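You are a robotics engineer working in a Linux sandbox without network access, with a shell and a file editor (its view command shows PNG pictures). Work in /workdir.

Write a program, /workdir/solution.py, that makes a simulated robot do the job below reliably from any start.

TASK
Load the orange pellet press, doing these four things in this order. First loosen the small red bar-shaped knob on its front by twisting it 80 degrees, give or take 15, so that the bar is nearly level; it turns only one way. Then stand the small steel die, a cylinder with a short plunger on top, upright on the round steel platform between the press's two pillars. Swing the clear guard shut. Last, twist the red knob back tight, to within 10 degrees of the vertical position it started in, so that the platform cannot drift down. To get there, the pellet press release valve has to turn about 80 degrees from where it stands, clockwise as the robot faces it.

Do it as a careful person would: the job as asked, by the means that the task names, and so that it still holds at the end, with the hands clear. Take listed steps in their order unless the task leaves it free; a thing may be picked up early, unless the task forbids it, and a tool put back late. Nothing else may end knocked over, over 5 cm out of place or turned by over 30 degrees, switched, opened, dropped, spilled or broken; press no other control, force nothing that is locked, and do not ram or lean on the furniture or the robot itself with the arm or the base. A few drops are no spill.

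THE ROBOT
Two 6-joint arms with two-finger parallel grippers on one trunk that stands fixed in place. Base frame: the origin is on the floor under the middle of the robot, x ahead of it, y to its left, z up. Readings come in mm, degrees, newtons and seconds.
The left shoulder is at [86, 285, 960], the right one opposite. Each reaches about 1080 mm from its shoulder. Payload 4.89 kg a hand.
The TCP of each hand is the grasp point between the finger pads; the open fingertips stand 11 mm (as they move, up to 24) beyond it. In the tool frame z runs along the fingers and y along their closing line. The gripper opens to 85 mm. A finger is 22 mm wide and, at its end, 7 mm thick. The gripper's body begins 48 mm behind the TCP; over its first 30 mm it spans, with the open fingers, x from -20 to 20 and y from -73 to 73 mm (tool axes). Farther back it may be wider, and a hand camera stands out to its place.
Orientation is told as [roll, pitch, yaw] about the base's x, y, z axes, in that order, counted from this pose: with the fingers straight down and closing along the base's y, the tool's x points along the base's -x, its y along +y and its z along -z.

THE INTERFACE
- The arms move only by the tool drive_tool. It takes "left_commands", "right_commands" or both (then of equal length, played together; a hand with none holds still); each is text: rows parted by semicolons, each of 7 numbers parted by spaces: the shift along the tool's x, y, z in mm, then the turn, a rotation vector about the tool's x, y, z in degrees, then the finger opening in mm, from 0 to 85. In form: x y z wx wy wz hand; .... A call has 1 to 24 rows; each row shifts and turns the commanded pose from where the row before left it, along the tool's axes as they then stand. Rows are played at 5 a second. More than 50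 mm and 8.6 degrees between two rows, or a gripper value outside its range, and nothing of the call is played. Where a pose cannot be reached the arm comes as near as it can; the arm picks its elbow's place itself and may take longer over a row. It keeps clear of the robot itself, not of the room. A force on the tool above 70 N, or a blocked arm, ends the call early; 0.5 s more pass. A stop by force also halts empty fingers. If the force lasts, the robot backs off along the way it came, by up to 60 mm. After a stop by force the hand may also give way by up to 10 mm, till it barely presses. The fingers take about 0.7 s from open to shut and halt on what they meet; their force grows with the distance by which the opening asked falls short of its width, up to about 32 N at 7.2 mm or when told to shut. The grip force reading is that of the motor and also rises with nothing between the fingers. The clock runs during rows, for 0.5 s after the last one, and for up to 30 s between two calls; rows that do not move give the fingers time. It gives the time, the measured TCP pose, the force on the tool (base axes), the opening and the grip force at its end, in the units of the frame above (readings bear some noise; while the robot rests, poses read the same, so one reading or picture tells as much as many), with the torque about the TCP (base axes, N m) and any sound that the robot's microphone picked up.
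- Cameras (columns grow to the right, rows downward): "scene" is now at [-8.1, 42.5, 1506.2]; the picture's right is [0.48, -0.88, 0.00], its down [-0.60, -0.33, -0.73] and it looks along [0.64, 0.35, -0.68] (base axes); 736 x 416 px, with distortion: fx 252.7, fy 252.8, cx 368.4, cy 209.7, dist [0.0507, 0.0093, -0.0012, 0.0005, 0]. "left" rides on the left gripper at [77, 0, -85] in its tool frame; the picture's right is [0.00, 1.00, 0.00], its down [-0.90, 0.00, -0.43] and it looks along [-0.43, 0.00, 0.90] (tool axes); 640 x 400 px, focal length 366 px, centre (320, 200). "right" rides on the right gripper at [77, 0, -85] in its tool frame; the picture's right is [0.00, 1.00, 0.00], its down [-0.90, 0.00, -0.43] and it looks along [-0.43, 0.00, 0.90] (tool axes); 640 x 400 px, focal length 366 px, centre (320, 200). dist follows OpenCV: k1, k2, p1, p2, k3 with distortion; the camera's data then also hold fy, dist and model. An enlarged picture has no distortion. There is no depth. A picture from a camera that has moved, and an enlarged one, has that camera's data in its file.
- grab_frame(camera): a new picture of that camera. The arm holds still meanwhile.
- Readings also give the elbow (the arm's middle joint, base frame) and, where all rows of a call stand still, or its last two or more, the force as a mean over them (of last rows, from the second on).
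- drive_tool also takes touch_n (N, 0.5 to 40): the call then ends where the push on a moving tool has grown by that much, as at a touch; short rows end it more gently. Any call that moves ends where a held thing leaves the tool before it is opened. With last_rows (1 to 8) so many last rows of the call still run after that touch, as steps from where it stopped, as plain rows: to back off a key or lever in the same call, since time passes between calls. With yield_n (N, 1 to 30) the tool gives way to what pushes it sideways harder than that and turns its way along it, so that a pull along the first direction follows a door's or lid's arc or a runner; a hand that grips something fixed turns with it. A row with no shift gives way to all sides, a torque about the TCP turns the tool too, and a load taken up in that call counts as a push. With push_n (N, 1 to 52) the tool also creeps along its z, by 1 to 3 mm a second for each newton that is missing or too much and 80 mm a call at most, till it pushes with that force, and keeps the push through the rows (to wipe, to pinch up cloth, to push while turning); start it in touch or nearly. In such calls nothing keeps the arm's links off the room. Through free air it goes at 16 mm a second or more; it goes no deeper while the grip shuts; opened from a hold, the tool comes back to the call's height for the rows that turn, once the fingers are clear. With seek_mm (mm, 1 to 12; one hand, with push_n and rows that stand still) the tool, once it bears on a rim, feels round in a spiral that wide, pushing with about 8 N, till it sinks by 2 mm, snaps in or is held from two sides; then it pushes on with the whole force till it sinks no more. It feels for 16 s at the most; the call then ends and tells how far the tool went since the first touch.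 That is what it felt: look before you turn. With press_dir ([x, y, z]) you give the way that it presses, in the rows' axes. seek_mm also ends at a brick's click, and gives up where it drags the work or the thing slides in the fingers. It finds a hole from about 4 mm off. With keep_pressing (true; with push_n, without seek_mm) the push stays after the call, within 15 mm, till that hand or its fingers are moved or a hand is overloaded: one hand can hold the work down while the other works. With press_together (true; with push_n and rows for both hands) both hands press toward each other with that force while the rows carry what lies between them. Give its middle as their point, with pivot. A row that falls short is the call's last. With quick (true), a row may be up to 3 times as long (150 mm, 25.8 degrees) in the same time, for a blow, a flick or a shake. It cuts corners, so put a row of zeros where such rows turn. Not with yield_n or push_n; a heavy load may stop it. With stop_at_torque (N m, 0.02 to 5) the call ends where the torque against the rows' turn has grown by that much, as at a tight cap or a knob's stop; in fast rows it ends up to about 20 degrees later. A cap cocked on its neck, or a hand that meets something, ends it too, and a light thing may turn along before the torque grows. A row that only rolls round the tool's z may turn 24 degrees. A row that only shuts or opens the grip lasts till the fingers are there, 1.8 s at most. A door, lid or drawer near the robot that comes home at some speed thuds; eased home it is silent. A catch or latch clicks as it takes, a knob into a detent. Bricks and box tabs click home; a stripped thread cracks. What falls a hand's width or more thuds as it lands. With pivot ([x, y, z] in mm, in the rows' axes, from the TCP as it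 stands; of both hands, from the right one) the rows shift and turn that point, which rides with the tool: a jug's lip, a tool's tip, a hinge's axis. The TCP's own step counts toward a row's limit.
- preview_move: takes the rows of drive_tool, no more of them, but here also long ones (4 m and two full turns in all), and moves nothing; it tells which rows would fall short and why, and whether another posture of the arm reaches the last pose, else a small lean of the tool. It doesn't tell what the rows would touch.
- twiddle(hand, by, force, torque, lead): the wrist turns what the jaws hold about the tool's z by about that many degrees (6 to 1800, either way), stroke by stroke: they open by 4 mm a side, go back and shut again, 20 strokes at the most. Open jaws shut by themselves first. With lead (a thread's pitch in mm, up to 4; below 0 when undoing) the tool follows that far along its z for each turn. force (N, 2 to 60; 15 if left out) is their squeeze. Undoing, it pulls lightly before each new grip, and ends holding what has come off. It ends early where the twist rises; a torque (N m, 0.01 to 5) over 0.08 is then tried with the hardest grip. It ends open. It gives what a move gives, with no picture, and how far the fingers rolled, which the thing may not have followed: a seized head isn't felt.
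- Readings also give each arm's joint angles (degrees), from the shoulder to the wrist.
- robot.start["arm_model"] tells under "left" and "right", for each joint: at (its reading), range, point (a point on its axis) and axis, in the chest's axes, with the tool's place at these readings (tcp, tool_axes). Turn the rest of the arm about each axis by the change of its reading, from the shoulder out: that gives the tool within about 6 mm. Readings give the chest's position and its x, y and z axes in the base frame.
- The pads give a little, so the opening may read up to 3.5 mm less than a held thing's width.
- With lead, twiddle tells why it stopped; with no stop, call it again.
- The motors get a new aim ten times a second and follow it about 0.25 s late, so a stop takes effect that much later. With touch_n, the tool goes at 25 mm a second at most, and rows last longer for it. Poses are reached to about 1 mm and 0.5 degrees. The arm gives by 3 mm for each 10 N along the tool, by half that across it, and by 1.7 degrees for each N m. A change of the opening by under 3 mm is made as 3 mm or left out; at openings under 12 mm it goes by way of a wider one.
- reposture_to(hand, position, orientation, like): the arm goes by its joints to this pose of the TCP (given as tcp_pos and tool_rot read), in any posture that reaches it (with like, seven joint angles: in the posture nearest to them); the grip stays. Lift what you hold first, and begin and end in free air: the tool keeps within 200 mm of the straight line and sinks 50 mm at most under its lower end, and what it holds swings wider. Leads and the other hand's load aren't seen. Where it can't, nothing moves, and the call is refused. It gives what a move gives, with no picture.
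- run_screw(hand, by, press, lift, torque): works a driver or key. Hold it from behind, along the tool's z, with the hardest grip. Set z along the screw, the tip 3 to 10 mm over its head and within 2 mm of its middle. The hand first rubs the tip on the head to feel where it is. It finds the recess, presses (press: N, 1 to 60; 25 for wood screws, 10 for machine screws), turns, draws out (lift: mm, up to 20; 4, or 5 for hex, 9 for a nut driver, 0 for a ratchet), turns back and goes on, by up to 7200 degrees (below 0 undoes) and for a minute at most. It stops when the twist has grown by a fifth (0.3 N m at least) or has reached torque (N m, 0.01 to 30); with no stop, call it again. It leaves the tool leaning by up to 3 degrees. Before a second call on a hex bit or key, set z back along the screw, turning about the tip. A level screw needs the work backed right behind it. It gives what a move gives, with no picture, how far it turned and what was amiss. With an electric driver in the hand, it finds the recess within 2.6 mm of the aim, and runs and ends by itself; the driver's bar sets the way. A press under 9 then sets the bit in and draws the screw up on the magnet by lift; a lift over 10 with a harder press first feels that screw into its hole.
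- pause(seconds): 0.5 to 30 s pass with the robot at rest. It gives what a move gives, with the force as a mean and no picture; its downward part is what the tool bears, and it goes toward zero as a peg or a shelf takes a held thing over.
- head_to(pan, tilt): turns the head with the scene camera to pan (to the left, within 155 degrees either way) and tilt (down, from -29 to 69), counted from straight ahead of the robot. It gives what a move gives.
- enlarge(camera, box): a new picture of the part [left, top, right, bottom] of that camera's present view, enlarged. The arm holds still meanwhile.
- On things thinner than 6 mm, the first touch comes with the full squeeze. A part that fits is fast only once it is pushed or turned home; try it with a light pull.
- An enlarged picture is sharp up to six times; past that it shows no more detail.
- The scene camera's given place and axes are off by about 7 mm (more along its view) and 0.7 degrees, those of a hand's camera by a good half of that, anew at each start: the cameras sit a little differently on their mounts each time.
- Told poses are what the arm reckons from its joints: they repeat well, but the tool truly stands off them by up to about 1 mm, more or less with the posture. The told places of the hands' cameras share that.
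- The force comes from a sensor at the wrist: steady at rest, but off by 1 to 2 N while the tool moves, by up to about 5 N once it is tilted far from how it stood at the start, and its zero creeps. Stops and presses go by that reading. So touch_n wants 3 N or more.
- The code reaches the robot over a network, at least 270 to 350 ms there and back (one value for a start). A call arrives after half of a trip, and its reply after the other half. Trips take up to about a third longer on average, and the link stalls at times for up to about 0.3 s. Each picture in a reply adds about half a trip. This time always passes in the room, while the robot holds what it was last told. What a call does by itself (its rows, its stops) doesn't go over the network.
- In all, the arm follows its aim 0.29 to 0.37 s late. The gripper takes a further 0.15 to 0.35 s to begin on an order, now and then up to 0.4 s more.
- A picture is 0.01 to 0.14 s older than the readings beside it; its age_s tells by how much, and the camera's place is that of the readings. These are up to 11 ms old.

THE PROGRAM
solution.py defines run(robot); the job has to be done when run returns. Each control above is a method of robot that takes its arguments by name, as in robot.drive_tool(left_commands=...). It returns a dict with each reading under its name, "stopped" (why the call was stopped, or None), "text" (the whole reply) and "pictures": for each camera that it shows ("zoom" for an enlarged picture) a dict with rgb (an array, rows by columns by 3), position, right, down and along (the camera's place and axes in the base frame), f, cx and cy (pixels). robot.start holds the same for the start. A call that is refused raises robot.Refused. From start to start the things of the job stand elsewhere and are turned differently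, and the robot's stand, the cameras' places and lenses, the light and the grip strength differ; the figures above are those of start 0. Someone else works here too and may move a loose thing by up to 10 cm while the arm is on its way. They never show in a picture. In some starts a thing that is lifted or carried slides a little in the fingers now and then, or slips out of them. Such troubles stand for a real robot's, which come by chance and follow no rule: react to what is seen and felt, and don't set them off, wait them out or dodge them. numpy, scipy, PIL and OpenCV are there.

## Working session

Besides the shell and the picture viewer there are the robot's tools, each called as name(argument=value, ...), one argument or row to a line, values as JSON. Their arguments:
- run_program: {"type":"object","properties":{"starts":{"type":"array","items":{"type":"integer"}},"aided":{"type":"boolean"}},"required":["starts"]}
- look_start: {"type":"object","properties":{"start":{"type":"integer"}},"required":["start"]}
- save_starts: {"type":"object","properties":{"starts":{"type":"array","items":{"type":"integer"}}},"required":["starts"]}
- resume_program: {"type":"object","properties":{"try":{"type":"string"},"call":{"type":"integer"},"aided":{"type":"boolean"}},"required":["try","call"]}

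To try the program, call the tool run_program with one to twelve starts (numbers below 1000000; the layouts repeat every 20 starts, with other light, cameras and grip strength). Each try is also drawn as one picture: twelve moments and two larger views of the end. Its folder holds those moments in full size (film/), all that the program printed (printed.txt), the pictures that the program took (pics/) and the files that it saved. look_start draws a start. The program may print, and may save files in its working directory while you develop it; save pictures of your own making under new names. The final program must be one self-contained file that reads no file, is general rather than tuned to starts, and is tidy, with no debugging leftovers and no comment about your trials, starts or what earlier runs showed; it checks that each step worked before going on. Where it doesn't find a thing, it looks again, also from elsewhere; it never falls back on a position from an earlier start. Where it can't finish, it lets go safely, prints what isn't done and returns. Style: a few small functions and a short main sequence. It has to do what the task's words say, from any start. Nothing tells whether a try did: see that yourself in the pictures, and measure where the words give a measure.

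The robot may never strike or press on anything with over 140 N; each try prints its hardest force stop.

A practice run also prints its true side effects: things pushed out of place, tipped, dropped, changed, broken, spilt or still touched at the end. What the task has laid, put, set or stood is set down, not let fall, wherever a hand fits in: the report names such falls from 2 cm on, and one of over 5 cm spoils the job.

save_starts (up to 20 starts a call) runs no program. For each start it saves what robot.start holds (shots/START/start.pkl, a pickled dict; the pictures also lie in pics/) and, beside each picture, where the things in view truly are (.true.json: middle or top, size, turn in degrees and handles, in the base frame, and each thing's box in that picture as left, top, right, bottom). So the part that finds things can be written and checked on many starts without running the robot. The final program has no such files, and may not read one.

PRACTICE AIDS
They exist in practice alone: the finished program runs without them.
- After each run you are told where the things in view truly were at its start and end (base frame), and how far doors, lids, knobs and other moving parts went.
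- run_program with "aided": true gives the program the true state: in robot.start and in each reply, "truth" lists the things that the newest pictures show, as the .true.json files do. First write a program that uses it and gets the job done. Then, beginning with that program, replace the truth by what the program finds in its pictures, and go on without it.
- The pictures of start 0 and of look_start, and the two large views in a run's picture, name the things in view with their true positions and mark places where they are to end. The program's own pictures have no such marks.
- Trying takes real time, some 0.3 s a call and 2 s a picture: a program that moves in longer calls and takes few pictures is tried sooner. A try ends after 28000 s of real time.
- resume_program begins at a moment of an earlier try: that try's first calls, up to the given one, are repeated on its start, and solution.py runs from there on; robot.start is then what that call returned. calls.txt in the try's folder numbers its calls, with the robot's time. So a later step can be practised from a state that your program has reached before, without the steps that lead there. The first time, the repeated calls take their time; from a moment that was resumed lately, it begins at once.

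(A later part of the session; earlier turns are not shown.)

```bash
cd /workdir/dev; cat p3_vision.py
```

```text
# ---------------------------------------------------------------- outlines
# An outline is an array (2, points, 3): points on visible edges, and the same a little farther along the edge.

def join(*outlines):
    return np.concatenate(outlines, 1)


def line(start, end, count=10):
    points = np.linspace(start, end, count + 2)[1:-1]
    return np.stack([points, points + unit(np.subtract(end, start))])


def ring(centre, radius, count, axis=Z, arc=(0, 360)):
    angles = np.radians(np.linspace(*arc, count, endpoint=False) + [[0], [2]])[..., None]
    return centre + radius * (np.cos(angles) * np.eye(3)[(axis + 1) % 3] + np.sin(angles) * np.eye(3)[(axis + 2) % 3])


def post_outline(x, y, radius, low, high, eye, count):
    side = radius * unit(np.array([y - eye[1], eye[0] - x, 0]))
    return join(*(line([x, y, low] + k * side, [x, y, high] + k * side, count) for k in (1, -1)))


def box_outline(corners, rounding, eye, spacing):
    """The silhouette of a box with rounded edges."""
    corners, lines = np.array(corners, float), []
    inner = corners + [[rounding], [-rounding]]
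    facing = np.array([eye < corners[0], eye > corners[1]])
    for axis, i, j in itertools.product((X, Y, Z), (0, 1), (0, 1)):
        p, q = (axis + 1) % 3, (axis + 2) % 3
        if facing[i, p] != facing[j, q]:
            ends = inner.copy()
            ends[:, p], ends[:, q] = inner[i, p], inner[j, q]
            out = unit(np.cross(ends[1] - ends[0], eye - ends[0]))
            out *= rounding * np.sign(out[p] * (2 * i - 1) + out[q] * (2 * j - 1))
            lines.append(line(*(ends + out), int(norm(ends[1] - ends[0]) / spacing)))
    return join(*lines)


def press_outline(eye):
    return join(box_outline(BODY, 5, eye, 16), box_outline(BEAM, 3, eye, 14), ring((-163, 60, 912), 42, 30, X),
                *(line((-40.5, -80, z), (-40.5, 80, z)) for z in (1112, 1132)),
                *(line((-40.5, y, 1112), (-40.5, y, 1158), 6) for y in (-80, 80)),
                *(post_outline(20, y, 16, PRESS_TOP, 1070, eye, 7) for y in (-90, 90)),
                *(ring((-115, y, PRESS_TOP), 7, 6) for y in (-130, 115)),
                ring((0, 0, PLATFORM_TOP), 42, 20))


def die_outline(eye):
    """The upright die as seen from an eye that lies toward -x of it."""
    return join(ring((0, 0, DIE_HEIGHT - 0.6), DIE_RADIUS - 0.4, 28, arc=(35, 335)),
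                ring((0, 0, PLUNGER_TOP - 0.4), PLUNGER_RADIUS - 0.2, 16),
                ring((0, 0, 0), DIE_RADIUS, 8, arc=(110, 270)),
                post_outline(0, 0, DIE_RADIUS, 0, DIE_HEIGHT, eye, 5),
                post_outline(0, 0, PLUNGER_RADIUS, DIE_HEIGHT, PLUNGER_TOP, eye, 4))


# ---------------------------------------------------------------- pictures

class Picture:
    def __init__(self, camera, data):
        self.camera, self.rgb, self.focal = camera, data["rgb"], data["f"]
        self.centre = np.array([data["cx"], data["cy"]]) - 0.5
        self.told = np.eye(4)
        self.told[:3] = np.column_stack([data[key] for key in ("right", "down", "along", "position")])
        self.levels = np.sqrt(self.rgb.astype(np.float32) + 4)
        self.pose = self.told

    def place(self, press, mount):
        """Put the camera into the press frame."""
        self.pose = inv(press) @ self.told @ mount
        return self

    @property
    def eye(self):
        return self.pose[:3, 3]

    def project(self, points):
        local = apply(inv(self.pose), points)
        return self.centre + self.focal * local[..., :2] / np.maximum(local[..., 2:], 1)

    def shows(self, points):
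        pixels = self.project(points)
        return ((pixels > 0) & (pixels < self.rgb.shape[1::-1])).all(-1)

    def blobs(self, hues, saturation, height):
        """Patches of a colour as (area, centre), both on a level plane at the height, largest first."""
        hsv = cv2.cvtColor(cv2.GaussianBlur(self.rgb, (0, 0), 1), cv2.COLOR_RGB2HSV)
        mask = cv2.inRange(hsv, (hues[0], saturation, 35), (hues[1], 255, 255))
        _, _, stats, centres = cv2.connectedComponentsWithStats(cv2.morphologyEx(mask, cv2.MORPH_OPEN, np.ones((3, 3))))
        found = []
        for area, pixel in zip(stats[1:, cv2.CC_STAT_AREA], centres[1:]):
            ray = self.pose[:3, :3] @ [*(pixel - self.centre) / self.focal, 1]
            depth = (height - self.eye[2]) / min(ray[2], -1e-3)
            found.append((area * (depth / self.focal) ** 2, self.eye + depth * ray))
        return sorted(found, key=lambda blob: -blob[0])

    def gradients(self, blur):
        smooth = cv2.GaussianBlur(self.levels, (0, 0), blur)
        return cv2.Sobel(smooth, -1, 1, 0) * blur / 8, cv2.Sobel(smooth, -1, 0, 1) * blur / 8

    def match(self, outline, poses, blur):
        """For each pose, how well the outline lies along edges of the picture, from about 0 to 1; blur is in mm."""
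        distance = np.median(norm(apply(poses, outline[0, :1])[:, 0] - self.eye, axis=-1))
        gx, gy = self.gradients(max(0.8, blur * self.focal / distance))
        power = (gx * gx + gy * gy).sum(-1) + 0.3 ** 2
        field = np.dstack([(gy * gy - gx * gx).sum(-1) / power, -2 * (gx * gy).sum(-1) / power])
        scores = []
        for batch in np.array_split(poses, len(poses) // 2000 + 1):
            points, onward = (self.project(apply(batch, part)).astype(np.float32) for part in outline)
            dx, dy = np.moveaxis(onward - points, -1, 0)
            edge = cv2.remap(field, points, None, cv2.INTER_LINEAR)
            scores.append(((edge[..., 0] * (dx * dx - dy * dy) + edge[..., 1] * 2 * dx * dy)
                           / (dx * dx + dy * dy + 1e-9)).mean(-1))
        return np.concatenate(scores)

    def nearest_edges(self, pixels, reach):
        """For a projected outline: the strongest edge within reach across it, the way across, and a weight."""
        along = unit(pixels[1] - pixels[0] + 1e-9)
        across, offsets = along[:, ::-1] * [1, -1], np.linspace(-reach, reach, 49)
        places = (pixels[0][:, None] + offsets[:, None] * across[:, None]).astype(np.float32)
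        slope = np.stack([cv2.remap(g, places, None, cv2.INTER_CUBIC) for g in self.gradients(1.0)], -1)
        strength = (norm(np.einsum("nkcd,nd->nkc", slope, across), axis=-1)
                    - norm(np.einsum("nkcd,nd->nkc", slope, along), axis=-1))
        best = np.argmax(strength * np.exp(-(offsets / reach) ** 2 / 4), 1)
        each = np.arange(len(best))
        return places[each, best], across, np.clip(2 * strength[each, best], 0, 1) * (best % 48 > 0)


def refine(pictures, project, spread, reaches):
    """The small corrections, expected within spread, that put project(picture, corrections) onto the edges."""
    spread = np.array(spread, float)
    fit = np.zeros(len(spread))
    for reach in reaches:
        rows, misses = [np.diag(1 / spread)], [fit / spread]
        for picture in pictures:
            edges, across, weight = picture.nearest_edges(project(picture, fit), reach)
            miss, *nudged = (((project(picture, fit + nudge)[0] - edges) * across).sum(1)
                             for nudge in [0, *np.eye(len(fit)) * 0.01])
            weight = np.sqrt(weight / (1 + (3 * miss / reach) ** 2))
            rows.append(((nudged - miss) / 0.01 * weight).T)
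            misses.append(miss * weight)
        fit -= np.linalg.lstsq(np.vstack(rows), np.concatenate(misses), rcond=None)[0]
    return fit


def take(cell, camera, box=None):
    """A new picture, placed in the press frame as well as that is known."""
    reply = cell.call("enlarge", camera=camera, box=box) if box else cell.call("grab_frame", camera=camera)
    picture = Picture(camera, reply["pictures"]["zoom" if box else camera])
    return picture.place(cell.press.get(camera, np.eye(4)), cell.mount.get(camera, np.eye(4)))


def head_view(cell, point, width):
    """Turn the head to a point of the base frame and enlarge a stretch this wide there."""
    ahead, left, up = point - np.array([-20, 0, 1520])
    cell.call("head_to", pan=float(np.degrees(np.arctan2(left, ahead))),
              tilt=float(np.clip(np.degrees(np.arctan2(-up, np.hypot(ahead, left))), -25, 65)))
    lens = cell.robot.start["pictures"]["scene"]
    rows, columns = lens["rgb"].shape[:2]
    share = min(0.9, width * lens["f"] / norm([ahead, left, up]) / columns)
    return take(cell, "scene", [int(size * (1 + k * share) / 2) for k in (-1, 1) for size in (columns, rows)])


def hand_view(cell, hands, target, distances, headings, dips, roll=0):
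    """Bring a hand's camera to the best of these viewpoints round the target and take a picture."""
    distance, heading, dip, turn = grid(distances, headings, dips, sorted({roll, -roll}))
    cameras = shift(*target) @ aim(heading, dip) @ spin(Z, turn) @ shift(z=-distance) @ spin(Y, -4)
    bias = np.abs(heading - np.mean(headings)) / 200 + np.abs(dip - np.mean(dips)) / 200
    plan = choose(cell, (cameras @ inv(HAND_CAMERA))[:, None], 85, bias, hands)
    rest(cell, but=plan.hand)
    travel(cell, plan.hand, plan.joints[0])
    if cell.opening[plan.hand] < 70:
        cell.grip(plan.hand, 85)
    return take(cell, plan.hand)


# ---------------------------------------------------------------- finding things

def fit_press(cell, pictures, guess, span, yaws):
    """Fit the press near a guess, and the camera's seat on its mount; returns whether the pictures bear it out."""
    camera, first, found = pictures[0].camera, pictures[0], []
    steps = np.arange(-span, span + 1, 4)
    for yaw in yaws:
        first.place(guess @ spin(Z, yaw), np.eye(4))
        poses = shift(*grid(steps, steps))
        scores = first.match(press_outline(first.eye)[:, ::2], poses, 3)
        found.append((scores.max(), guess @ spin(Z, yaw) @ poses[scores.argmax()]))
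    guess = max(found, key=lambda entry: entry[0])[1]
    outlines = {picture: press_outline(picture.place(guess, np.eye(4)).eye) for picture in pictures}

    def poses_of(fit):
        return guess @ rigid([*fit[:2], 0], [0, 0, fit[2]]), rigid(fit[3:6], fit[6:])

    def project(picture, fit):
        return picture.place(*poses_of(fit)).project(outlines[picture])

    seat = [7] * 3 + [0.7] * 3 if camera == "scene" else [4] * 3 + [0.4] * 3
    press, mount = poses_of(refine(pictures, project, [20, 20, 2] + seat, (14, 12, 10, 8, 6, 5, 4, 3, 3)))
    score = min(picture.place(press, mount).match(outlines[picture], np.eye(4)[None], 1)[0] for picture in pictures)
    if score < 0.3:
        return False
    cell.press[camera], cell.mount[camera] = press, mount
    for hand in set(SIDE) - set(cell.mount):
        cell.press[hand] = press
    return True


def find_press(cell):
    """Find the orange press with the head, looking round if need be."""
    for pan in (None, 0, 45, -45, 90, -90):
        if pan is not None:
            cell.call("head_to", pan=pan, tilt=35)
        for area, point in take(cell, "scene").blobs((8, 22), 130, 960)[:4]:
            if area < 8000 or norm(point[:2]) > 1600:
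                continue
            guess = shift(*point[:2]) @ spin(Z, np.degrees(np.arctan2(point[1], point[0]))) @ shift(60, 35)
            if fit_press(cell, [head_view(cell, point + [0, 0, 30], 1000)], guess, 100, np.arange(-66, 67, 3)):
                cell.things["valve"] = valve_pose(0), (-10, -24, -24), (26, 24, 24)
                note_guard(cell, GUARD_OPEN)
                return
    raise Trouble("the press was not found")


def survey(cell, hand):
    """Before a hand's first work, fix the press and its camera's seat from two pictures, rolled against each other."""
    if hand in cell.mount:
        return
    for distances, dips in (((400, 460), (24, 32, 40)), ((480, 540), (35, 45, 55))):
        pictures = [hand_view(cell, [hand], (-80, -30, 1010), distances, np.arange(-60, 61, 10), dips, roll)
                    for roll in (0, 75)]
        if fit_press(cell, pictures, cell.press[hand], 48, np.arange(-4, 5, 2)):
            return
    raise Trouble(f"the {hand} camera does not make out the press")


def note_guard(cell, angle):
    cell.things["guard"] = guard_pose(angle), (-28, -230, 975), (5, 0, 1105)


def note_jar(cell, picture):
    """Keep the arms off the green-lidded jar, if the picture shows it on the bench."""
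    for area, point in picture.blobs((45, 90), 90, BENCH_TOP + 115):
        if area > 1500 and BENCH[0][0] < point[0] < 300 and -1000 < point[1] < BENCH[1][1]:
            cell.things["jar"] = shift(*point[:2], BENCH_TOP), (-46, -46, 0), (46, 46, 120)
            return


def read_angle(picture, pose_of, angles, corners, rounding, spacing, least):
    """The angle at which a box that turns on a hinge best fits the picture, or None if it is not seen."""
    scores = []
    for angle in angles:
        outline = box_outline(corners, rounding, (inv(pose_of(angle)) @ picture.pose)[:3, 3], spacing)
        scores.append(picture.match(outline, pose_of(angle)[None], 0.5)[0])
    return angles[np.argmax(scores)] if max(scores) > least else None


def ground(x, y):
    """The height of what a die would stand on; NaN where none can stand."""
    def over(box, margin):
        return (np.abs(x - (box[0][0] + box[1][0]) / 2) < (box[1][0] - box[0][0]) / 2 + margin) & (
            np.abs(y - (box[0][1] + box[1][1]) / 2) < (box[1][1] - box[0][1]) / 2 + margin)

    return np.select([np.hypot(x, y) < 45, over(BODY, 3), over(BODY, 15) | over(MILL, 5), over(BENCH, 0)],
                     [PLATFORM_TOP, PRESS_TOP, np.nan, BENCH_TOP], np.nan)


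def locate_die(picture, places, spread):
    """The foot of the upright die, at or near the best of these places, or None if it is not there."""
    places = places[picture.shows(places + [0, 0, DIE_HEIGHT])]
    if not len(places):
        return None
    sight = places - picture.eye
    poses = shift(*places.T) @ spin(Z, np.degrees(np.arctan2(sight[:, 1], sight[:, 0])))
    pose = poses[picture.match(die_outline([-1000, 0]), poses, 1.3).argmax()]
    outline = die_outline((inv(pose) @ picture.pose)[:3, 3])
    reach = max(2, 3 * picture.focal / norm(pose[:3, 3] - picture.eye))
    pose = pose @ shift(*refine([picture], lambda _, fit: picture.project(apply(pose @ shift(*fit), outline)),
                                spread, reach * np.array([1, 1, 0.7, 0.5])))
    score = picture.match(outline, pose[None], 1.0)[0]
    return pose[:3, 3] if score > 0.3 else None


def standing_die(picture, around=(0, -300), span=600):
    steps = np.arange(-span, span + 1, 2.5)
    x, y = grid(around[0] + steps, around[1] + steps)
    places = np.column_stack([x, y, ground(x, y)])
    return locate_die(picture, places[np.isfinite(places[:, 2])], (5, 5, 0.01))


def find_die(cell):
    """Find the die from the head, else with the hands' cameras from several sides."""
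    rest(cell)
    for target in ((-50, -340, 880), (-100, -40, 930), (-100, -650, 880)):
        picture = head_view(cell, apply(cell.press["scene"], np.array([target]))[0], 800)
        note_jar(cell, picture)
        die = standing_die(picture)
        if die is not None:
            return die
    for target in ((-100, -400, 880), (100, -370, 880), (-200, -100, 880), (-60, 0, 1020), (-150, 180, 880)):
        try:
            dips = (15, 25, 35) if target[2] > PRESS_TOP else (45, 55, 65)
            die = standing_die(hand_view(cell, tuple(SIDE), target, (350, 420, 500), np.arange(-60, 61, 15), dips))
        except Trouble:
            continue
        if die is not None:
            return die
    raise Trouble("the die was not found")
```

```bash
cd /workdir/dev; cat p4_steps.py; cat hooks.py build.sh fake.py t_plan.py
```

```text
# ---------------------------------------------------------------- the valve

def valve_path(angles, lean, slant, roll):
    """Tool poses that hold the bar at these angles.

    The hand leans along the bar, and slants down a little so that the fingers' links clear the bench.
    """
    lean, slant, roll = (np.asarray(value)[..., None] for value in (lean, slant, roll))
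    return (shift(*VALVE_AT) @ spin(Y, slant) @ spin(X, angles) @ aim(0, lean - slant) @ spin(Z, roll)
            @ shift(z=11 - fingertip(12)))


def read_valve(picture):
    return read_angle(picture, valve_pose, np.arange(-10, 101, 1), VALVE_BAR, 4, 2, 0.35)


def twist_valve(cell, start, goal):
    """Grip the bar, turn it and let go; returns the angle that it is then seen at."""
    lean, slant, roll = grid((10, 20, 30, 40, 50, 60), (4, 7, 10), (0, 180))
    arcs = valve_path(np.linspace(start, goal, 9), lean, slant, roll)
    paths = np.concatenate([arcs[:, :1] @ shift(z=[-70, -35]), arcs, arcs[:, -1:] @ shift(z=[-35, -70])], 1)
    plan = choose(cell, paths, 30, lean / 40, skip=["valve"])
    hand, path = plan.hand, paths[plan.index]
    survey(cell, hand)
    rest(cell, but=hand)
    travel(cell, hand, solve_joints(hand, plan.flip, cell.press[hand] @ path[0]))
    cell.grip(hand, 30)
    try:
        cell.move(hand, [path[0], path[2] @ shift(z=-25)], step=20)
        cell.move(hand, [path[2]], step=5, touch_n=8)
        width = cell.grip(hand, 0)
        if not 7 < width < 20:
            raise Trouble(f"the fingers shut to {width} mm, not on the valve's bar")
        cell.move(hand, cell.tool(hand) @ inv(path[2]) @ path[3:-2], turn=4)
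    finally:
        cell.grip(hand, 30)
        cell.drive(hand, [cell.tool(hand) @ shift(z=-70)], step=20)
    return read_valve(take(cell, hand))


def look_at_valve(cell):
    for dips in ((25, 35), (45, 55)):
        angle = read_valve(hand_view(cell, surveyed(cell), VALVE_AT, (250, 320, 400), np.arange(-40, 41, 10), dips))
        if angle is not None:
            return angle
    raise Trouble("the valve's bar is not seen")


def surveyed(cell):
    return [hand for hand in SIDE if hand in cell.mount] or list(SIDE)


def set_valve(cell, goal, tolerance):
    angle = cell.valve
    for _ in range(4):
        if angle is None:
            angle = look_at_valve(cell)
        if abs(angle - goal) <= tolerance:
            cell.valve = angle
            return
        try:
            angle = twist_valve(cell, angle, goal)
        except Trouble as trouble:
            print(f"Trying the valve again: {trouble}")
            angle = None
    raise Trouble("the valve does not get to its angle")


# ---------------------------------------------------------------- the die

HOLD = shift(z=31)                      # the TCP over the die's foot
STAND_OFF = 85
PLATFORM = np.array([0, 0, PLATFORM_TOP])
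STOPOVERS = np.array([(-88, y, PRESS_TOP) for y in (-45, -100, -155, 10)]
                     + [(-220, y, BENCH_TOP) for y in (-150, -260)] + [(-100, -300, BENCH_TOP)])


def holding(place, heading, dip):
    return shift(*np.moveaxis(place, -1, 0)) @ HOLD @ spin(Z, heading) @ shift(x=-3) @ aim(0, dip)


def clear_of(place):
    """Where the die's foot is in the free, just before it goes to the place or after it has left it."""
    return place + ([-88, 0, 14] if place[2] > PRESS_TOP + 10 else [0, 0, 34 if place[2] > BENCH_TOP + 10 else 25])


def grips_at(cell, place, hand, flip, dips, headings):
    """The cost of each dip and heading for taking or leaving the die at the place."""
    dip, heading = grid(dips, headings)
    held = holding(place, heading, dip)[:, None]
    paths = np.concatenate([held @ shift(z=[-STAND_OFF, -40, 0]), holding(clear_of(place), heading, dip)[:, None]], 1)
    cost = path_costs(cell, hand, flip, paths, 80, skip=["die"])[1]
    if place[2] > PRESS_TOP + 10:
        cost += np.abs(heading) / 60
    return cost.reshape(len(dips), -1)


def carry_way(cell, hand, flip, dip, start, end):
    """Tool poses that carry the upright die, low over the bench, between two states (x, y, z, heading)."""
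    def poses(states):
        return holding(states[..., :3], states[..., 3], dip)

    def risk_of(states):
        joints = solve_joints(hand, flip, cell.press[hand] @ poses(states))
        risk = cell.risk(hand, joints, 56, skip=["die"], load=load)
        if len(states) > 2:
            risk[1:] += BLOCKED * (np.abs(np.diff(joints, axis=0)).max(-1) > 20)
        return risk + BLOCKED * (states[:, 0] < BENCH[0][0] + 60)

    load = np.append((inv(holding(np.zeros(3), 0, dip)) @ [0, 0, 28, 1])[:3], 36)
    beside = np.linspace(start, end, 30)
    beside = beside[max(0, np.argmax(gaps_to_boxes(beside * [1, 1, 0, 0] + [0, 0, 900, 60], FIXTURES[1:2]) < 0) - 1)]
    corners = np.array([start, [*beside[:2], start[2], beside[3]], [*beside[:2], end[2], beside[3]], end])
    return poses(route(cell.rng, corners, np.array([20, 20, 20, 5.0]), risk_of))


Carry = namedtuple("Carry", "hand flip dip headings target way")


def plan_carry(cell, die):
    """Plan the next leg of the die's way: onto the platform if one grip allows it, else to a stopover."""
    dips, headings = np.array([8, 12, 16, 20, 25, 30, 40, 50, 60, 70]), np.arange(-100, 101, 10)
    arms = list(itertools.product(SIDE, (-1, 1)))
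    places = [die, PLATFORM, *STOPOVERS]
    costs = np.array([[grips_at(cell, place, *arm, dips, headings) for arm in arms] for place in places])
    best = costs.min(-1)
    legs = (best[:, None] + best[None]).min((2, 3)) + 1
    onward = legs[:, 1].copy()
    onward[1] = 0
    onward[2:] = np.minimum(onward[2:], (legs[2:, 2:] + onward[2:]).min(1))
    totals = best[0] + best + onward[:, None, None]
    totals[[0] + [i for i in range(2, len(places)) if norm(places[i] - die) < 30]] = np.inf
    for choice in np.argsort(totals, axis=None)[:8]:
        place, arm, dip = np.unravel_index(choice, totals.shape)
        if totals[place, arm, dip] >= BLOCKED:
            break
        ends = [headings[costs[i, arm, dip].argmin()] for i in (0, place)]
        try:
            way = carry_way(cell, *arms[arm], dips[dip], np.append(clear_of(die), ends[0]),
                            np.append(clear_of(places[place]), ends[1]))
        except Trouble:
            continue
        return Carry(*arms[arm], dips[dip], ends, places[place], way)
    raise Trouble("no grip takes the die any nearer to the platform")


def note_die(cell, die):
    cell.things["die"] = shift(*die), (-30, -30, 0), (30, 30, PLUNGER_TOP)


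def held_die(cell, hand, dip):
    """Where the die's foot is in the hand, as the camera sees it now."""
    expected = (cell.tool(hand) @ inv(holding(np.zeros(3), 0, dip)))[:3, 3]
    steps = np.arange(-20, 13, 2)
    offsets = apply(cell.tool(hand) @ inv(aim(0, dip)), np.column_stack(grid(steps + 4, [-3, 0, 3], steps)))
    die = locate_die(take(cell, hand), expected + offsets - cell.tool(hand)[:3, 3], (4, 4, 4))
    if not 50 < cell.now[f"{hand}_grip_width"] < 60:
        raise Trouble("the die is no longer in the fingers")
    return expected if die is None else die


def touch_down(cell, hand, depth):
    """Lower the die until it bears on what is under it."""
    if not cell.drive(hand, [shift(z=-depth) @ cell.tool(hand)], step=1.0, touch_n=4):
        raise Trouble("nothing was felt under the die")


def set_down(cell, hand, dip, target):
    """Stand the held die on the target. Under the anvil there is little room, so the platform's rim is felt first."""
    on_platform = target[2] > PRESS_TOP + 10
    over = target + ([-44, 0, 9] if on_platform else [0, 0, 9])
    offset = over - held_die(cell, hand, dip)
    cell.move(hand, [shift(z=max(offset[2], 0)) @ cell.tool(hand), shift(*offset) @ cell.tool(hand)], step=12)
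    touch_down(cell, hand, 22)
    if on_platform:
        inward = target[:2] - held_die(cell, hand, dip)[:2]
        raised = shift(z=3.5) @ cell.tool(hand)
        cell.move(hand, [raised], step=2)
        cell.move(hand, [shift(*inward) @ raised], step=3, touch_n=8)
        touch_down(cell, hand, 10)


def move_die(cell, die):
    """One leg of the die's way. Returns where the die is then seen, or None if the hand's camera has lost it."""
    note_die(cell, die)
    plan = plan_carry(cell, die)
    hand = plan.hand
    survey(cell, hand)
    rest(cell, but=hand)
    grasp = holding(die, plan.headings[0], plan.dip)
    travel(cell, hand, solve_joints(hand, plan.flip, cell.press[hand] @ grasp @ shift(z=-STAND_OFF)))
    cell.grip(hand, 80)
    seen = standing_die(take(cell, hand), die, 140)
    if seen is None or norm(seen - die) > 6:
        return seen
    grasp = holding(seen, plan.headings[0], plan.dip)
    try:
        cell.move(hand, [grasp @ shift(z=-55)], step=20)
        cell.move(hand, [grasp], step=5, touch_n=6)
        between = standing_die(take(cell, hand), seen, 20)
        if between is None or norm(between - seen) > 6:
            raise Trouble("the die is not between the fingers")
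        width = cell.grip(hand, 0)
        if not 50 < width < 60:
            raise Trouble(f"the fingers shut to {width} mm, not on the die")
        cell.move(hand, [shift(z=3) @ cell.tool(hand), *plan.way], step=22, turn=6)
        set_down(cell, hand, plan.dip, plan.target)
    except Trouble as trouble:
        print(f"Looking for the die again: {trouble}")
    cell.grip(hand, 80)
    here = cell.tool(hand)
    cell.move(hand, [here @ shift(z=-STAND_OFF)], step=20)
    return standing_die(take(cell, hand), here[:3, 3], 140)


def load_die(cell):
    die = None
    for _ in range(14):
        if die is None:
            cell.things.pop("die", None)
            die = find_die(cell)
        die = move_die(cell, die)
        if die is not None and norm(die - PLATFORM) < 7:
            note_die(cell, die)
            return
    raise Trouble("the die does not get onto the platform")


# ---------------------------------------------------------------- the guard

def guard_path(angles, dip, first, last):
    """Tool poses whose shut fingertips bear on the pane's outside, turning from one heading to another."""
    dip, first, last = (np.asarray(value)[..., None] for value in (dip, first, last))
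    tips = (guard_pose(angles) @ [-11, -170, 1082, 1])[:, :3]
    return shift(*tips.T) @ aim(last + (first - last) * angles / GUARD_OPEN, dip) @ shift(z=4 - fingertip(0))


def read_guard(cell):
    for dips in ((30, 40), (15, 25), (50, 60)):
        picture = hand_view(cell, surveyed(cell), (-130, 20, 1040), (380, 450), np.arange(-30, 51, 10), dips)
        angle = read_angle(picture, guard_pose, np.arange(-2, 116, 0.5), GUARD_PANE, 0.5, 6, 0.2)
        if angle is not None:
            note_guard(cell, angle)
            return angle
    raise Trouble("the guard is not seen")


def push_guard(cell, start, force):
    """Swing the guard round with the shut fingertips and press it home."""
    dip, first, last = grid((30, 40, 50, 60), np.arange(-80, -29, 10), np.arange(-30, 31, 10))
    arcs = guard_path(np.linspace(start + 20, 4, 17), dip, first, last)
    paths = np.concatenate([shift(z=60) @ arcs[:, :1], arcs], 1)
    plan = choose(cell, paths, 0, dip / 100 + np.abs(last) / 100, skip=["guard"])
    hand, path = plan.hand, paths[plan.index]
    survey(cell, hand)
    rest(cell, but=hand)
    cell.grip(hand, 0)
    travel(cell, hand, plan.joints[0])
    try:
        cell.move(hand, path[1:], step=14, turn=4)
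        cell.drive(hand, [shift(x=22) @ path[-1]], step=1.5, touch_n=force)
    finally:
        note_guard(cell, 0)
        cell.drive(hand, [shift(-50, 0, 50) @ cell.tool(hand)], step=20)


def shut_guard(cell):
    angle = read_guard(cell)
    for force in (10, 25, 40):
        try:
            push_guard(cell, angle, force)
        except Trouble as trouble:
            print(f"Trying the guard again: {trouble}")
        angle = read_guard(cell)
        if angle < 2:
            return
    raise Trouble(f"the guard stays {angle} degrees open")


# ---------------------------------------------------------------- the job

def run(robot):
    cell = Cell(robot)
    cell.valve = VALVE_TIGHT
    steps = [("find the press", lambda: find_press(cell)),
             ("loosen the valve", lambda: set_valve(cell, VALVE_LOOSE, 8)),
             ("stand the die on the platform", lambda: load_die(cell)),
             ("shut the guard", lambda: shut_guard(cell)),
             ("tighten the valve", lambda: set_valve(cell, VALVE_TIGHT, 4)),
             ("clear the hands", lambda: rest(cell))]
    for done, (name, step) in enumerate(steps):
        try:
            step()
        except Trouble as trouble:
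            print(f"Stopped: {trouble}. Not done: {', '.join(name for name, _ in steps[done:])}.")
            return
    print("The press is loaded.")


# ---- development hooks
import pickle, time, sys, traceback
np.set_printoptions(precision=1, suppress=True, linewidth=250)
_LOG = []; _PICS = []; _T = {}
def _log(*a): _LOG.append(" ".join(str(x) for x in a))
def _wrap(name, show=lambda a, r: r):
    f = globals()[name]
    def g(*a, **k):
        t = time.process_time()
        try: r = f(*a, **k)
        except Trouble as e: _log("  !", name, "TROUBLE", e); raise
        _log("  >", name, show(a, r), f"cpu {time.process_time() - t:.1f}"); return r
    globals()[name] = g
def _pp(T): return np.r_[T[:2, 3], np.degrees(np.arctan2(T[1, 0], T[0, 0]))].round(2).tolist()
_wrap("fit_press", lambda a, r: (r, a[1][0].camera, r and _pp(a[0].press[a[1][0].camera]), r and a[0].mount[a[1][0].camera][:3, 3]))
_wrap("choose", lambda a, r: (round(r.cost, 2), r.hand, r.flip, int(r.index), r.joints[0]))
_wrap("plan_carry", lambda a, r: (a[1], r.hand, r.flip, int(r.dip), [int(h) for h in r.headings], r.target, len(r.way)))
_wrap("locate_die"); _wrap("read_angle"); _wrap("held_die"); _wrap("route", lambda a, r: (len(r), round(a[3](r).max(), 2)))
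_match = Picture.match
def _m(s, o, p, b):
    r = _match(s, o, p, b); _T["last"] = r.max(); _T["top"] = max(_T.get("top", 0), r.max()); return r
Picture.match = _m
_l0 = _log
def _log(*a):
    if len(a) > 1 and a[1] in ("fit_press", "locate_die", "read_angle"): a = a + (f"score last {_T.get('last', 0):.2f} top {_T.get('top', 0):.2f}",); _T.clear()
    _l0(*a)
_call = Cell.call
def _c(s, control, **k):
    r = _call(s, control, **k); n = s.now
    if control == "drive_tool":
        h = "left" if "left_commands" in k else "right"; T = s.tool(h)
        extra = [l for l in r["text"].split("\n") if not l.startswith(("time", "left", "right", "chest", "head", "truth"))]
        _log(f"{n['time']:.1f} {h[0]} x{k[h + '_commands'].count(';') + 1}", {a: b for a, b in k.items() if "commands" not in a} or "", T[:3, 3], "F", s.force(h), "T", n[h + "_torque"], "w", n[h + "_grip_width"], n[h + "_finger_force"], r["stopped"] or "", extra or "")
    elif "pictures" in r and r["pictures"]:
        cam = k["camera"]; data = list(r["pictures"].values())[0]
        _PICS.append(dict(camera=cam, data={**data, "rgb": cv2.imencode(".png", data["rgb"])[1]}, press=s.press.get(cam), mount=s.mount.get(cam), truth=r.get("truth"), where=[f.name for f in traceback.extract_stack()][-7:], now={a: b for a, b in n.items() if a not in ("pictures", "text", "arm_model")}))
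        tr = r.get("truth") or []; tr = tr["things"] if isinstance(tr, dict) else tr; out = {}
        for t in tr:
            if t["name"] == "filled pellet die" and cam in s.press: out["die"] = (apply(inv(s.press[cam]), np.array([t["centre"]]))[0] - [0, 0, 22], t.get("tilt"))
            if t["name"].endswith(("valve", "guard")): out[t["name"][-5:]] = t["now"]
        _log(f"{n['time']:.1f} pic#{len(_PICS) - 1} {cam}", out or "")
    return r
Cell.call = _c
_run = run
def run(robot):
    try: _run(robot)
    finally:
        open("log.txt", "w").write("\n".join(_LOG) + "\n"); pickle.dump(_PICS, open("pics.pkl", "wb"))
#!/bin/bash
cd /workdir/dev; cat p0_head.py p1_geometry.py p2_arm.py p3_vision.py p4_steps.py > prog.py
if [ "$1" = final ]; then cp prog.py ../solution.py; else cat prog.py hooks.py > ../solution.py; fi
"""kinematic stand-in for offline planning tests"""
import sys, pickle, json, time
from prog import *
import prog
np.set_printoptions(precision=1, suppress=True, linewidth=220)
def truth(i):
    t={x['name']:x for x in json.load(open(f'/workdir/shots/{i}/pics/000_scene.true.json'))['things']}
    r=t['pellet press ram']; P=shift(*r['top'][:2])@spin(Z,r['yaw']+90)
    d=apply(inv(P),np.array([t['filled pellet die']['centre']]))[0]; d[2]=850
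    return P,d
class R:
    class Refused(Exception): pass
def make(i,P=None):
    r=R(); r.start=pickle.load(open(f'/workdir/shots/{i}/start.pkl','rb')); c=Cell(r)
    P0,d=truth(i); P=P0 if P is None else P
    c.press={k:P for k in('left','right','scene')}
    c.things['valve']=valve_pose(0),(-10,-24,-24),(26,24,24); note_guard(c,110)
    c.things['jar']=shift(-200,-500,850),(-46,-46,0),(46,46,120)
    return c,d
def setq(c,h,q): c.now[f'{h}_joint angles']=np.insert(q,2,0)
from fake import *
c,d=make(0)
for h in SIDE:
    T=link_poses(h,c.joints(h))[-1]; print(T[:3,3],solve_joints(h,1,T),c.joints(h),np.abs(inv(c.press[h])@T-c.tool(h)).max())
print(aim(0,0)[:3,:3],HAND_CAMERA[:3,2])
for i in map(int,sys.argv[1:]):
    c,d=make(i); t=time.time()
    for h in ('right','left'):
        w=route(c.rng,np.linspace(c.joints(h),REST,4),JOINT_STEP,lambda q:c.risk(h,q,85)); s=(len(w),round(c.risk(h,w,85).max(),1)); setq(c,h,REST)
    lean, slant, roll = grid((10, 20, 30, 40, 50, 60), (4, 7, 10), (0, 180))
    arcs = valve_path(np.linspace(0,80, 9), lean, slant, roll)
    paths = np.concatenate([arcs[:, :1] @ shift(z=[-70, -35]), arcs, arcs[:, -1:] @ shift(z=[-35, -70])], 1)
    try: p=choose(c,paths,30,lean/40,skip=['valve']); v=f'{p.hand[0]}{p.flip} {lean[p.index]},{slant[p.index]},{roll[p.index]} c{p.cost:.1f}'
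    except Trouble as e: v='NONE'
    dip, first, last = grid((30, 40, 50, 60), np.arange(-80, -29, 10), np.arange(-30, 31, 10))
    arcs = guard_path(np.linspace(130, 4, 17), dip, first, last); paths = np.concatenate([shift(z=60) @ arcs[:, :1], arcs], 1)
    try: p=choose(c,paths,0,dip/100+np.abs(last)/100,skip=['guard']); g=f'{p.hand[0]}{p.flip} {dip[p.index]},{first[p.index]},{last[p.index]} c{p.cost:.1f}'
    except Trouble as e: g='NONE'
    legs=[]
    for k in range(4):
        try: p=plan_carry(c,d)
        except Trouble: legs.append('NONE'); break
        cs=[grips_at(c,pl,p.hand,p.flip,[p.dip],[h])[0,0] for pl,h in zip((d,p.target),p.headings)]
        legs.append(f'{p.hand[0]}{p.flip} d{p.dip} h{p.headings[0]},{p.headings[1]} ->{p.target[:2]} c{cs[0]:.1f},{cs[1]:.1f} n{len(p.way)}'); d=p.target.astype(float)
        if d[2]==998: break
    print(i,s,'| V',v,'| G',g,'|',' ; '.join(legs),f'{time.time()-t:.0f}s',flush=True)
```

```bash
cd /workdir/dev; export OMP_NUM_THREADS=1
python - <<'E'
import re
s=open('fake.py').read()
s=s.replace("""['things']}""","""['things'] if x['name']!='pellet press ram' or 'top' in x}""")
open('fake.py','w').write(s)
E
./build.sh; (timeout 550 python t_plan.py 0 1 2 3 4 5 6 7 8 9 > /tmp/a.txt 2>&1 &) ; timeout 550 python t_plan.py 10 11 12 13 14 15 16 17 18 19 > /tmp/b.txt 2>&1; sleep 10; tail -n 10 /tmp/a.txt /tmp/b.txt
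```

```text
==> /tmp/a.txt <==
0 (37, np.float64(0.0)) | V l-1 10,10,0 c2.5 | G l-1 30,-30,0 c0.5 | r-1 d25 h30,40 ->[ -88 -155] c2.2,1.0 n33 ; l-1 d16 h0,0 ->[0 0] c1.1,1.9 n11 24s
1 (37, np.float64(0.0)) | V l-1 50,10,0 c3.5 | G l1 40,-30,0 c0.7 | l1 d50 h-90,-20 ->[ -88 -100] c2.1,1.1 n44 ; l-1 d16 h20,0 ->[0 0] c1.1,1.9 n10 1s
2 (37, np.float64(0.0)) | V l-1 10,10,0 c2.5 | G l-1 30,-30,-10 c0.7 | NONE 1s
3 (37, np.float64(0.0)) | V l-1 10,10,0 c2.5 | G l-1 30,-30,-20 c0.7 | l-1 d20 h-50,0 ->[0 0] c3.4,2.2 n47 1s
4 (37, np.float64(0.0)) | V l-1 10,10,0 c2.4 | G l-1 30,-30,0 c0.5 | r1 d50 h-60,0 ->[ -88 -100] c1.5,1.2 n37 ; l-1 d16 h0,0 ->[0 0] c1.1,1.9 n9 2s
5 (37, np.float64(0.0)) | V l-1 10,10,0 c2.4 | G l-1 30,-30,0 c0.5 | NONE 1s
6 (37, np.float64(0.0)) | V l-1 10,10,0 c2.4 | G l-1 30,-30,0 c0.5 | l1 d50 h-10,0 ->[ -88 -100] c1.2,1.2 n32 ; l-1 d16 h0,0 ->[0 0] c1.1,1.9 n9 2s
7 (37, np.float64(0.0)) | V l-1 10,10,0 c2.5 | G l-1 30,-30,0 c0.5 | r-1 d30 h40,40 ->[ -88 -155] c1.8,1.0 n22 ; l-1 d16 h0,0 ->[0 0] c1.1,1.9 n11 19s
8 (37, np.float64(0.0)) | V l-1 10,10,0 c2.4 | G l-1 30,-30,0 c0.5 | l-1 d20 h-40,0 ->[0 0] c2.8,2.2 n39 1s
9 (37, np.float64(0.0)) | V l-1 10,10,0 c2.5 | G l1 40,-60,-20 c0.9 | l1 d40 h-10,0 ->[ -88 -100] c1.3,1.2 n26 ; l-1 d8 h10,0 ->[0 0] c1.5,3.2 n9 5s

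==> /tmp/b.txt <==
10 (37, np.float64(0.0)) | V l-1 10,10,0 c2.5 | G l-1 30,-30,0 c0.5 | r-1 d30 h-20,40 ->[ -88 -155] c1.4,1.0 n29 ; l-1 d16 h0,0 ->[0 0] c1.1,1.9 n11 2s
11 (37, np.float64(0.0)) | V l-1 10,10,0 c2.5 | G l-1 30,-30,0 c0.5 | r-1 d30 h0,40 ->[ -88 -155] c1.3,1.0 n23 ; l-1 d16 h0,0 ->[0 0] c1.1,1.9 n11 1s
12 (37, np.float64(0.0)) | V l-1 10,10,0 c2.5 | G l1 40,-80,-10 c0.9 | l-1 d20 h-50,0 ->[0 0] c2.9,2.2 n40 1s
13 (37, np.float64(0.0)) | V l-1 10,10,0 c2.4 | G l-1 30,-30,0 c0.5 | r-1 d30 h30,40 ->[ -88 -155] c1.4,1.0 n32 ; l-1 d16 h0,0 ->[0 0] c1.1,1.9 n11 10s
14 (37, np.float64(0.0)) | V l-1 10,10,0 c2.5 | G l-1 30,-30,0 c0.5 | l-1 d20 h-50,0 ->[0 0] c2.8,2.2 n39 1s
15 (37, np.float64(0.0)) | V l-1 10,10,0 c2.5 | G l-1 30,-30,-20 c0.7 | l-1 d20 h-50,0 ->[0 0] c3.4,2.2 n47 1s
16 (37, np.float64(0.0)) | V l-1 10,10,0 c2.5 | G l-1 30,-30,0 c0.5 | l1 d50 h50,0 ->[ -88 -100] c1.4,1.2 n25 ; l-1 d16 h0,0 ->[0 0] c1.1,1.9 n9 18s
17 (37, np.float64(0.0)) | V l-1 10,10,0 c2.5 | G l-1 30,-30,0 c0.5 | r-1 d25 h20,40 ->[ -88 -155] c2.0,1.0 n34 ; l-1 d16 h0,0 ->[0 0] c1.1,1.9 n11 23s
18 (40, np.float64(0.0)) | V l-1 10,10,0 c2.4 | G l-1 30,-30,0 c0.5 | r1 d50 h-60,0 ->[ -88 -100] c1.4,1.2 n36 ; l-1 d16 h0,0 ->[0 0] c1.1,1.9 n9 2s
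19 (37, np.float64(0.0)) | V l-1 10,10,0 c2.5 | G l-1 30,-30,-20 c0.7 | l-1 d20 h-10,0 ->[0 0] c2.8,2.2 n36 1s
```

run_program(
  starts=[3],
  aided=true,
)

```text
start 3: the program ran to its end; ended at 163 s after 51 calls; force stops 1, the hardest at 109 N; side effects: press lever is still touched; picture: runs/007_start3/film.png
truly, at the start (base frame, mm): pellet press release valve middle [749.0, 240.0, 910.0], turned to 0.0 degrees (shut 0.0, open 90.0); filled pellet die middle [838.0, -136.0, 872.0], turned -80.0 degrees; pellet press ram top [900.0, 300.0, 998.0], turned -90.0 degrees; pellet press guard middle [720.0, 453.0, 1040.0], turned to 110.0 degrees (shut 0.0, open 110.0)
truly, at the end (base frame, mm): pellet press release valve middle [749.0, 240.0, 910.0], turned to 78.6 degrees (shut 0.0, open 90.0); filled pellet die middle [814.0, 199.0, 992.0], turned -67.0 degrees; pellet press ram top [900.0, 300.0, 998.0], turned -90.0 degrees; pellet press guard middle [720.0, 453.0, 1040.0], turned to 110.0 degrees (shut 0.0, open 110.0); pellet press pump lever middle [814.0, 130.0, 1178.0], turned to -0.0 degrees (shut 0.0, open 32.0); die plunger middle [814.0, 199.0, 1027.0], slid to 0.0 (shut 0.0, open 4.0); milling jar middle [700.0, -200.0, 910.0], turned -90.0 degrees; pellet press ram middle [900.0, 300.0, 985.0], slid to -0.0 (shut 0.0, open 16.0); pellet press middle [887.0, 265.0, 1013.0], turned -90.0 degrees
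truly, parts that move: pellet press release valve turns from 0 (shut) to 90 (open) degrees: 0 at the start, 0 to 78.6 on the way, 78.6 at the end; pellet press guard turns from 0 (shut) to 110 (open) degrees: 110 at the start, 110 to 110 on the way, 110 at the end; pellet press pump lever turns from 0 (shut) to 32 (open) degrees: -0 at the start, -0 to -0 on the way, -0 at the end; pellet press gauge needle turns from 0 (shut) to 245 (open) degrees: -0 at the start, -0 to -0 on the way, -0 at the end; pellet press ram slides from 0 (shut) to 16 (open) mm: -0 at the start, -0 to -0 on the way, -0 at the end; powder bench first top drawer slides from 0 (shut) to 370 (open) mm: 0 at the start, 0 to 0 on the way, 0 at the end; powder bench first upper drawer slides from 0 (shut) to 370 (open) mm: 0 at the start, 0 to 0 on the way, 0 at the end; die plunger slides from 0 (shut) to 4 (open) mm: 0 at the start, 0 to 0 on the way, 0 at the end
Stopped: the left hand was stopped: stopped in row 20 (left hand): the force on the tool passed its limit at 109 N (the readings are from after the stop); the commanded pose is now the measured one. Not done: stand the die on the platform, shut the guard, tighten the valve, clear the hands.
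```

```bash
cd /workdir/runs/007_start3; ls; cut -c1-260 log.txt
```

```text
calls.txt
film
film.png
log.txt
pics
pics.pkl
printed.txt
solution.py
0.0 pic#0 scene {'valve': 0.0, 'guard': 110.0}
1.8 pic#1 scene {'valve': 0.0, 'guard': 110.0}
  > fit_press (True, 'scene', [908.0, 309.12, 0.63], array([ 0.3, -2.7, -2.3])) cpu 3.7 score last 0.81 top 0.81
  > choose (np.float64(2.7), 'left', -1, 4, array([  6.3,  20.2, 118.3,  38.5, -96.8,   1.2])) cpu 0.1
  > choose (np.float64(0.35), 'left', -1, 55, array([-23.8, -26.6, 121.8,  -7.3, -57.5,  -6.8])) cpu 0.0
  > route (43, np.float64(0.0)) cpu 0.0
11.7 r x24  [-540.  -299.4 1413.8] F [4.5 1.  1. ] T [-0.06, -0.06, 0.6] w 85.1 0.0  
16.2 r x18  [-427.8 -664.1 1338.3] F [3.6 0.3 2.4] T [0.12, 0.41, -0.22] w 85.1 0.0  
  > route (34, np.float64(0.0)) cpu 0.0
22.0 l x24  [-440.5 -141.8 1300.3] F [-0.2 -2.4 -1.5] T [-0.21, -0.17, 0.22] w 85.1 0.1  
24.8 l x9  [-395.6   26.3 1162.5] F [-2.4 -2.4  1.8] T [0.09, 0.16, 0.39] w 85.1 0.1  
24.8 pic#2 left {'valve': 0.0, 'die': (array([ -74.9, -444.3,  850. ]), 0), 'guard': 110.0}
  > choose (np.float64(0.17), 'left', -1, 39, array([-21.5,  -7.6, 103.5, -26.2, -51. , -85.6])) cpu 0.0
  > route (16, np.float64(0.0)) cpu 0.0
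29.2 l x15  [-333.4    7.8 1156.5] F [-2.2 -1.2  1. ] T [0.12, -0.03, 0.24] w 85.1 0.0  
29.2 pic#3 left {'valve': 0.0, 'die': (array([ -74.9, -444.3,  850. ]), 0), 'guard': 110.0}
  > fit_press (True, 'left', [901.01, 299.15, -0.09], array([1.8, 5.2, 4.4])) cpu 0.3 score last 0.75 top 0.77
  > route (28, np.float64(0.11)) cpu 0.0
35.8 l x24  [-233.4  -48.2  944.3] F [-3.1 -1.7  1.7] T [0.08, 0.14, 0.23] w 85.1 0.1  
37.3 l x3  [-239.   -60.3  924.5] F [-2.8 -1.9  1.8] T [0.07, 0.16, 0.25] w 85.1 0.0  
39.4 l x3  [-239.1  -60.3  924.4] F [-2.8 -1.9  1.9] T [0.07, 0.16, 0.25] w 30.4 0.0  
41.1 l x4  [-193.3  -59.9  916.4] F [-3.4 -2.1  1.3] T [0.05, 0.07, 0.3] w 30.4 0.0  
43.0 l x5 {'touch_n': 8} [-170.2  -59.3  912.3] F [-3.5 -1.9  1.6] T [0.02, 0.09, 0.22] w 30.4 0.0  
45.2 l x3  [-171.2  -59.3  912.7] F [-6.9 -2.9  3.7] T [0.01, 0.26, 0.28] w 11.9 23.0  
50.9 l x24  [-172.1  -58.9  912.9] F [-9.1 -2.   2.1] T [-0.46, -0.1, 0.74] w 14.5 23.0  
53.4 l x3  [-172.2  -58.9  912.9] F [-2.8 -2.5  1.2] T [0.1, 0.07, 0.34] w 30.0 0.1  
55.2 l x4  [-239.   -59.2  924.3] F [-2.3 -2.3  1.3] T [0.07, 0.09, 0.31] w 30.0 0.0  
55.2 pic#4 left {'valve': 78.6, 'die': (array([ -62.3, -435.2,  850. ]), 0), 'guard': 110.0}
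  > read_angle 78 cpu 2.6 score last 0.15 top 0.71
  > route (28, np.float64(0.37)) cpu 0.0
64.0 l x24  [-368.2   56.8 1302.5] F [-3.2 -2.5  1.6] T [0.04, 0.08, 0.28] w 30.0 0.1  
65.5 l x3  [-413.1   60.5 1338.4] F [-3.1 -2.5  1.4] T [0.05, 0.07, 0.25] w 30.0 0.0  
67.0 pic#5 scene {'valve': 78.6, 'die': (array([ -74.9, -444.3,  850. ]), 0), 'guard': 110.0}
  > locate_die [ -65.4 -438.2  850. ] cpu 0.7 score last 0.80 top 0.80
  > route (42, np.float64(0.74)) cpu 0.2
  > plan_carry (array([ -65.4, -438.2,  850. ]), 'left', -1, 20, [-50, 0], array([  0,   0, 998]), 42) cpu 0.8
  > route (70, np.float64(0.57)) cpu 0.0
74.8 l x24  [-445.9 -429.1 1484.9] F [ 0.6 -3.6 -3.2] T [-0.67, -0.22, 0.03] w 30.0 0.0  
80.5 l x24  [-595.1 -430.7 1706.5] F [ 0.1 -4.6 -2.9] T [-0.72, -0.1, -0.02] w 30.0 0.1  
86.2 l x24  [-142.9 -449.8 1081.5] F [-0.7 -2.5 -0.9] T [-0.12, -0.11, 0.31] w 30.0 0.1  
88.1 l x5  [-118.8 -372.6  909.9] F [-0.7 -1.6 -0.3] T [-0.01, -0.09, 0.21] w 30.0 0.1  
90.3 l x3  [-118.7 -372.7  909.7] F [-0.5 -1.5 -0.1] T [0.02, -0.07, 0.18] w 80.9 0.1  
90.3 pic#6 left {'valve': 78.6, 'die': (array([  10.7, -455.1,  850. ]), 0), 'guard': 110.0}
  > locate_die [   9.2 -455.5  850. ] cpu 0.1 score last 0.82 top 0.82
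  ! route TROUBLE no clear way was found
  > route (35, np.float64(0.79)) cpu 0.1
  > plan_carry (array([   9.2, -455.5,  850. ]), 'left', 1, 60, [-40, -30], array([ -88, -100,  970]), 35) cpu 4.7
  > route (92, np.float64(0.59)) cpu 0.5
101.8 l x24  [-463.9 -227.2 1260.6] F [ 2.4 -3.1 -4.3] T [-0.72, -0.04, -0.42] w 80.9 0.0  
107.5 l x24  [-556.7 -204.  1113. ] F [ 0.4 -1.1 -0.5] T [0.12, 0.04, -0.04] w 80.9 0.0  
113.3 l x24  [-315.6 -425.7 1198.1] F [-1.8 -0.8  1.6] T [0.05, -0.09, 0.04] w 80.9 0.0  
118.0 l x19  [ -24.9 -427.4  954.6] F [-0.5 -0.3  0.8] T [0.06, 0.0, 0.04] w 80.9 0.0  
119.5 l x3  [ -24.9 -427.3  954.4] F [-0.2 -0.4  0.8] T [0.05, 0.02, 0.03] w 80.9 0.2  
119.5 pic#7 left {'valve': 78.6, 'die': (array([  10.7, -455.1,  850. ]), 0), 'guard': 110.0}
  > locate_die [  10.4 -456.   850. ] cpu 0.1 score last 0.65 top 0.65
121.4 l x2  [ -13.5 -436.   928.5] F [-0.6 -0.3  0.9] T [0.04, 0.0, 0.03] w 80.9 0.1  
124.8 l x12 {'touch_n': 6} [   8.5 -454.   881.1] F [-0.6 -0.2  0.1] T [-0.01, -0.08, 0.04] w 80.9 0.0  
124.8 pic#8 left {'valve': 78.6, 'die': (array([  10.7, -455.1,  850. ]), 0), 'guard': 110.0}
  > locate_die [  10.4 -456.1  850. ] cpu 0.1 score last 0.43 top 0.43
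127.3 l x3  [   8.1 -454.4  881.4] F [-1.5  0.3  0.4] T [0.26, -0.08, 0.12] w 55.4 22.6  
133.0 l x24  [-242.  -154.7  991.2] F [-0.4 -0.6 -8.9] T [0.09, -0.01, 0.06] w 55.4 22.2  
136.3 l x12  [ -89.6  -97.9 1033.7] F [-1.1 -0.4 -8.3] T [0.07, -0.03, 0.06] w 55.4 23.1  
136.3 pic#9 left {'valve': 78.6, 'die': (array([ -87.9,  -99.3, 1003. ]), 0), 'guard': 110.0}
  > locate_die [ -87.4 -100.1  995.8] cpu 0.1 score last 0.45 top 0.45
  > held_die [ -87.4 -100.1  995.8] cpu 0.1
138.4 l x3  [ -90.5  -97.5 1017.2] F [-0.4 -1.  -8.5] T [0.15, 0.04, 0.09] w 55.4 23.1  
142.9 l x22 {'touch_n': 4} [ -90.8  -98.9 1001.3] F [-0.6 -0.5 -7.9] T [0.12, -0.01, 0.11] w 55.4 22.7 stopped in row 18 (left hand): the force on the tool changed by as much as was asked; the commanded pose now lies on the row's line, as far along as the tool
144.8 l x3  [ -89.9  -98.4 1001.3] F [-0.4 -0.5  0.9] T [0.05, 0.01, 0.05] w 80.5 0.0  
146.8 l x5  [-126.9  -76.7 1075.2] F [-0.3 -0.3  0.2] T [0.03, -0.02, 0.01] w 80.5 0.1  
146.8 pic#10 left {'valve': 78.6, 'die': (array([ -86.9, -100.3,  970. ]), 0), 'guard': 110.0}
  > locate_die [ -87.7 -101.   970. ] cpu 0.1 score last 0.57 top 0.57
  > route (9, np.float64(0.13)) cpu 0.0
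  > plan_carry (array([ -87.7, -101. ,  970. ]), 'left', -1, 16, [-10, 0], array([  0,   0, 998]), 9) cpu 0.6
  > route (84, np.float64(0.22)) cpu 0.1
153.9 l x24  [-337.6 -297.7 1144.4] F [ 2.8 -1.8 -3.8] T [-0.52, 0.17, -0.42] w 79.9 0.1  
155.9 l x24  [-359.7 -379.8 1136.1] F [ 2.3 -2.  -3.3] T [-0.49, 0.08, -0.38] w 79.9 0.2  
162.4 l x24  [-126.5 -309.9 1166.8] F [ 2.3 -8.2 -2. ] T [-0.27, -0.23, -0.4] w 80.5 0.1 stopped in row 20 (left hand): the force on the tool passed its limit at 109 N (the readings are from after the stop); the commanded pose is now the measured one ['stops s
```

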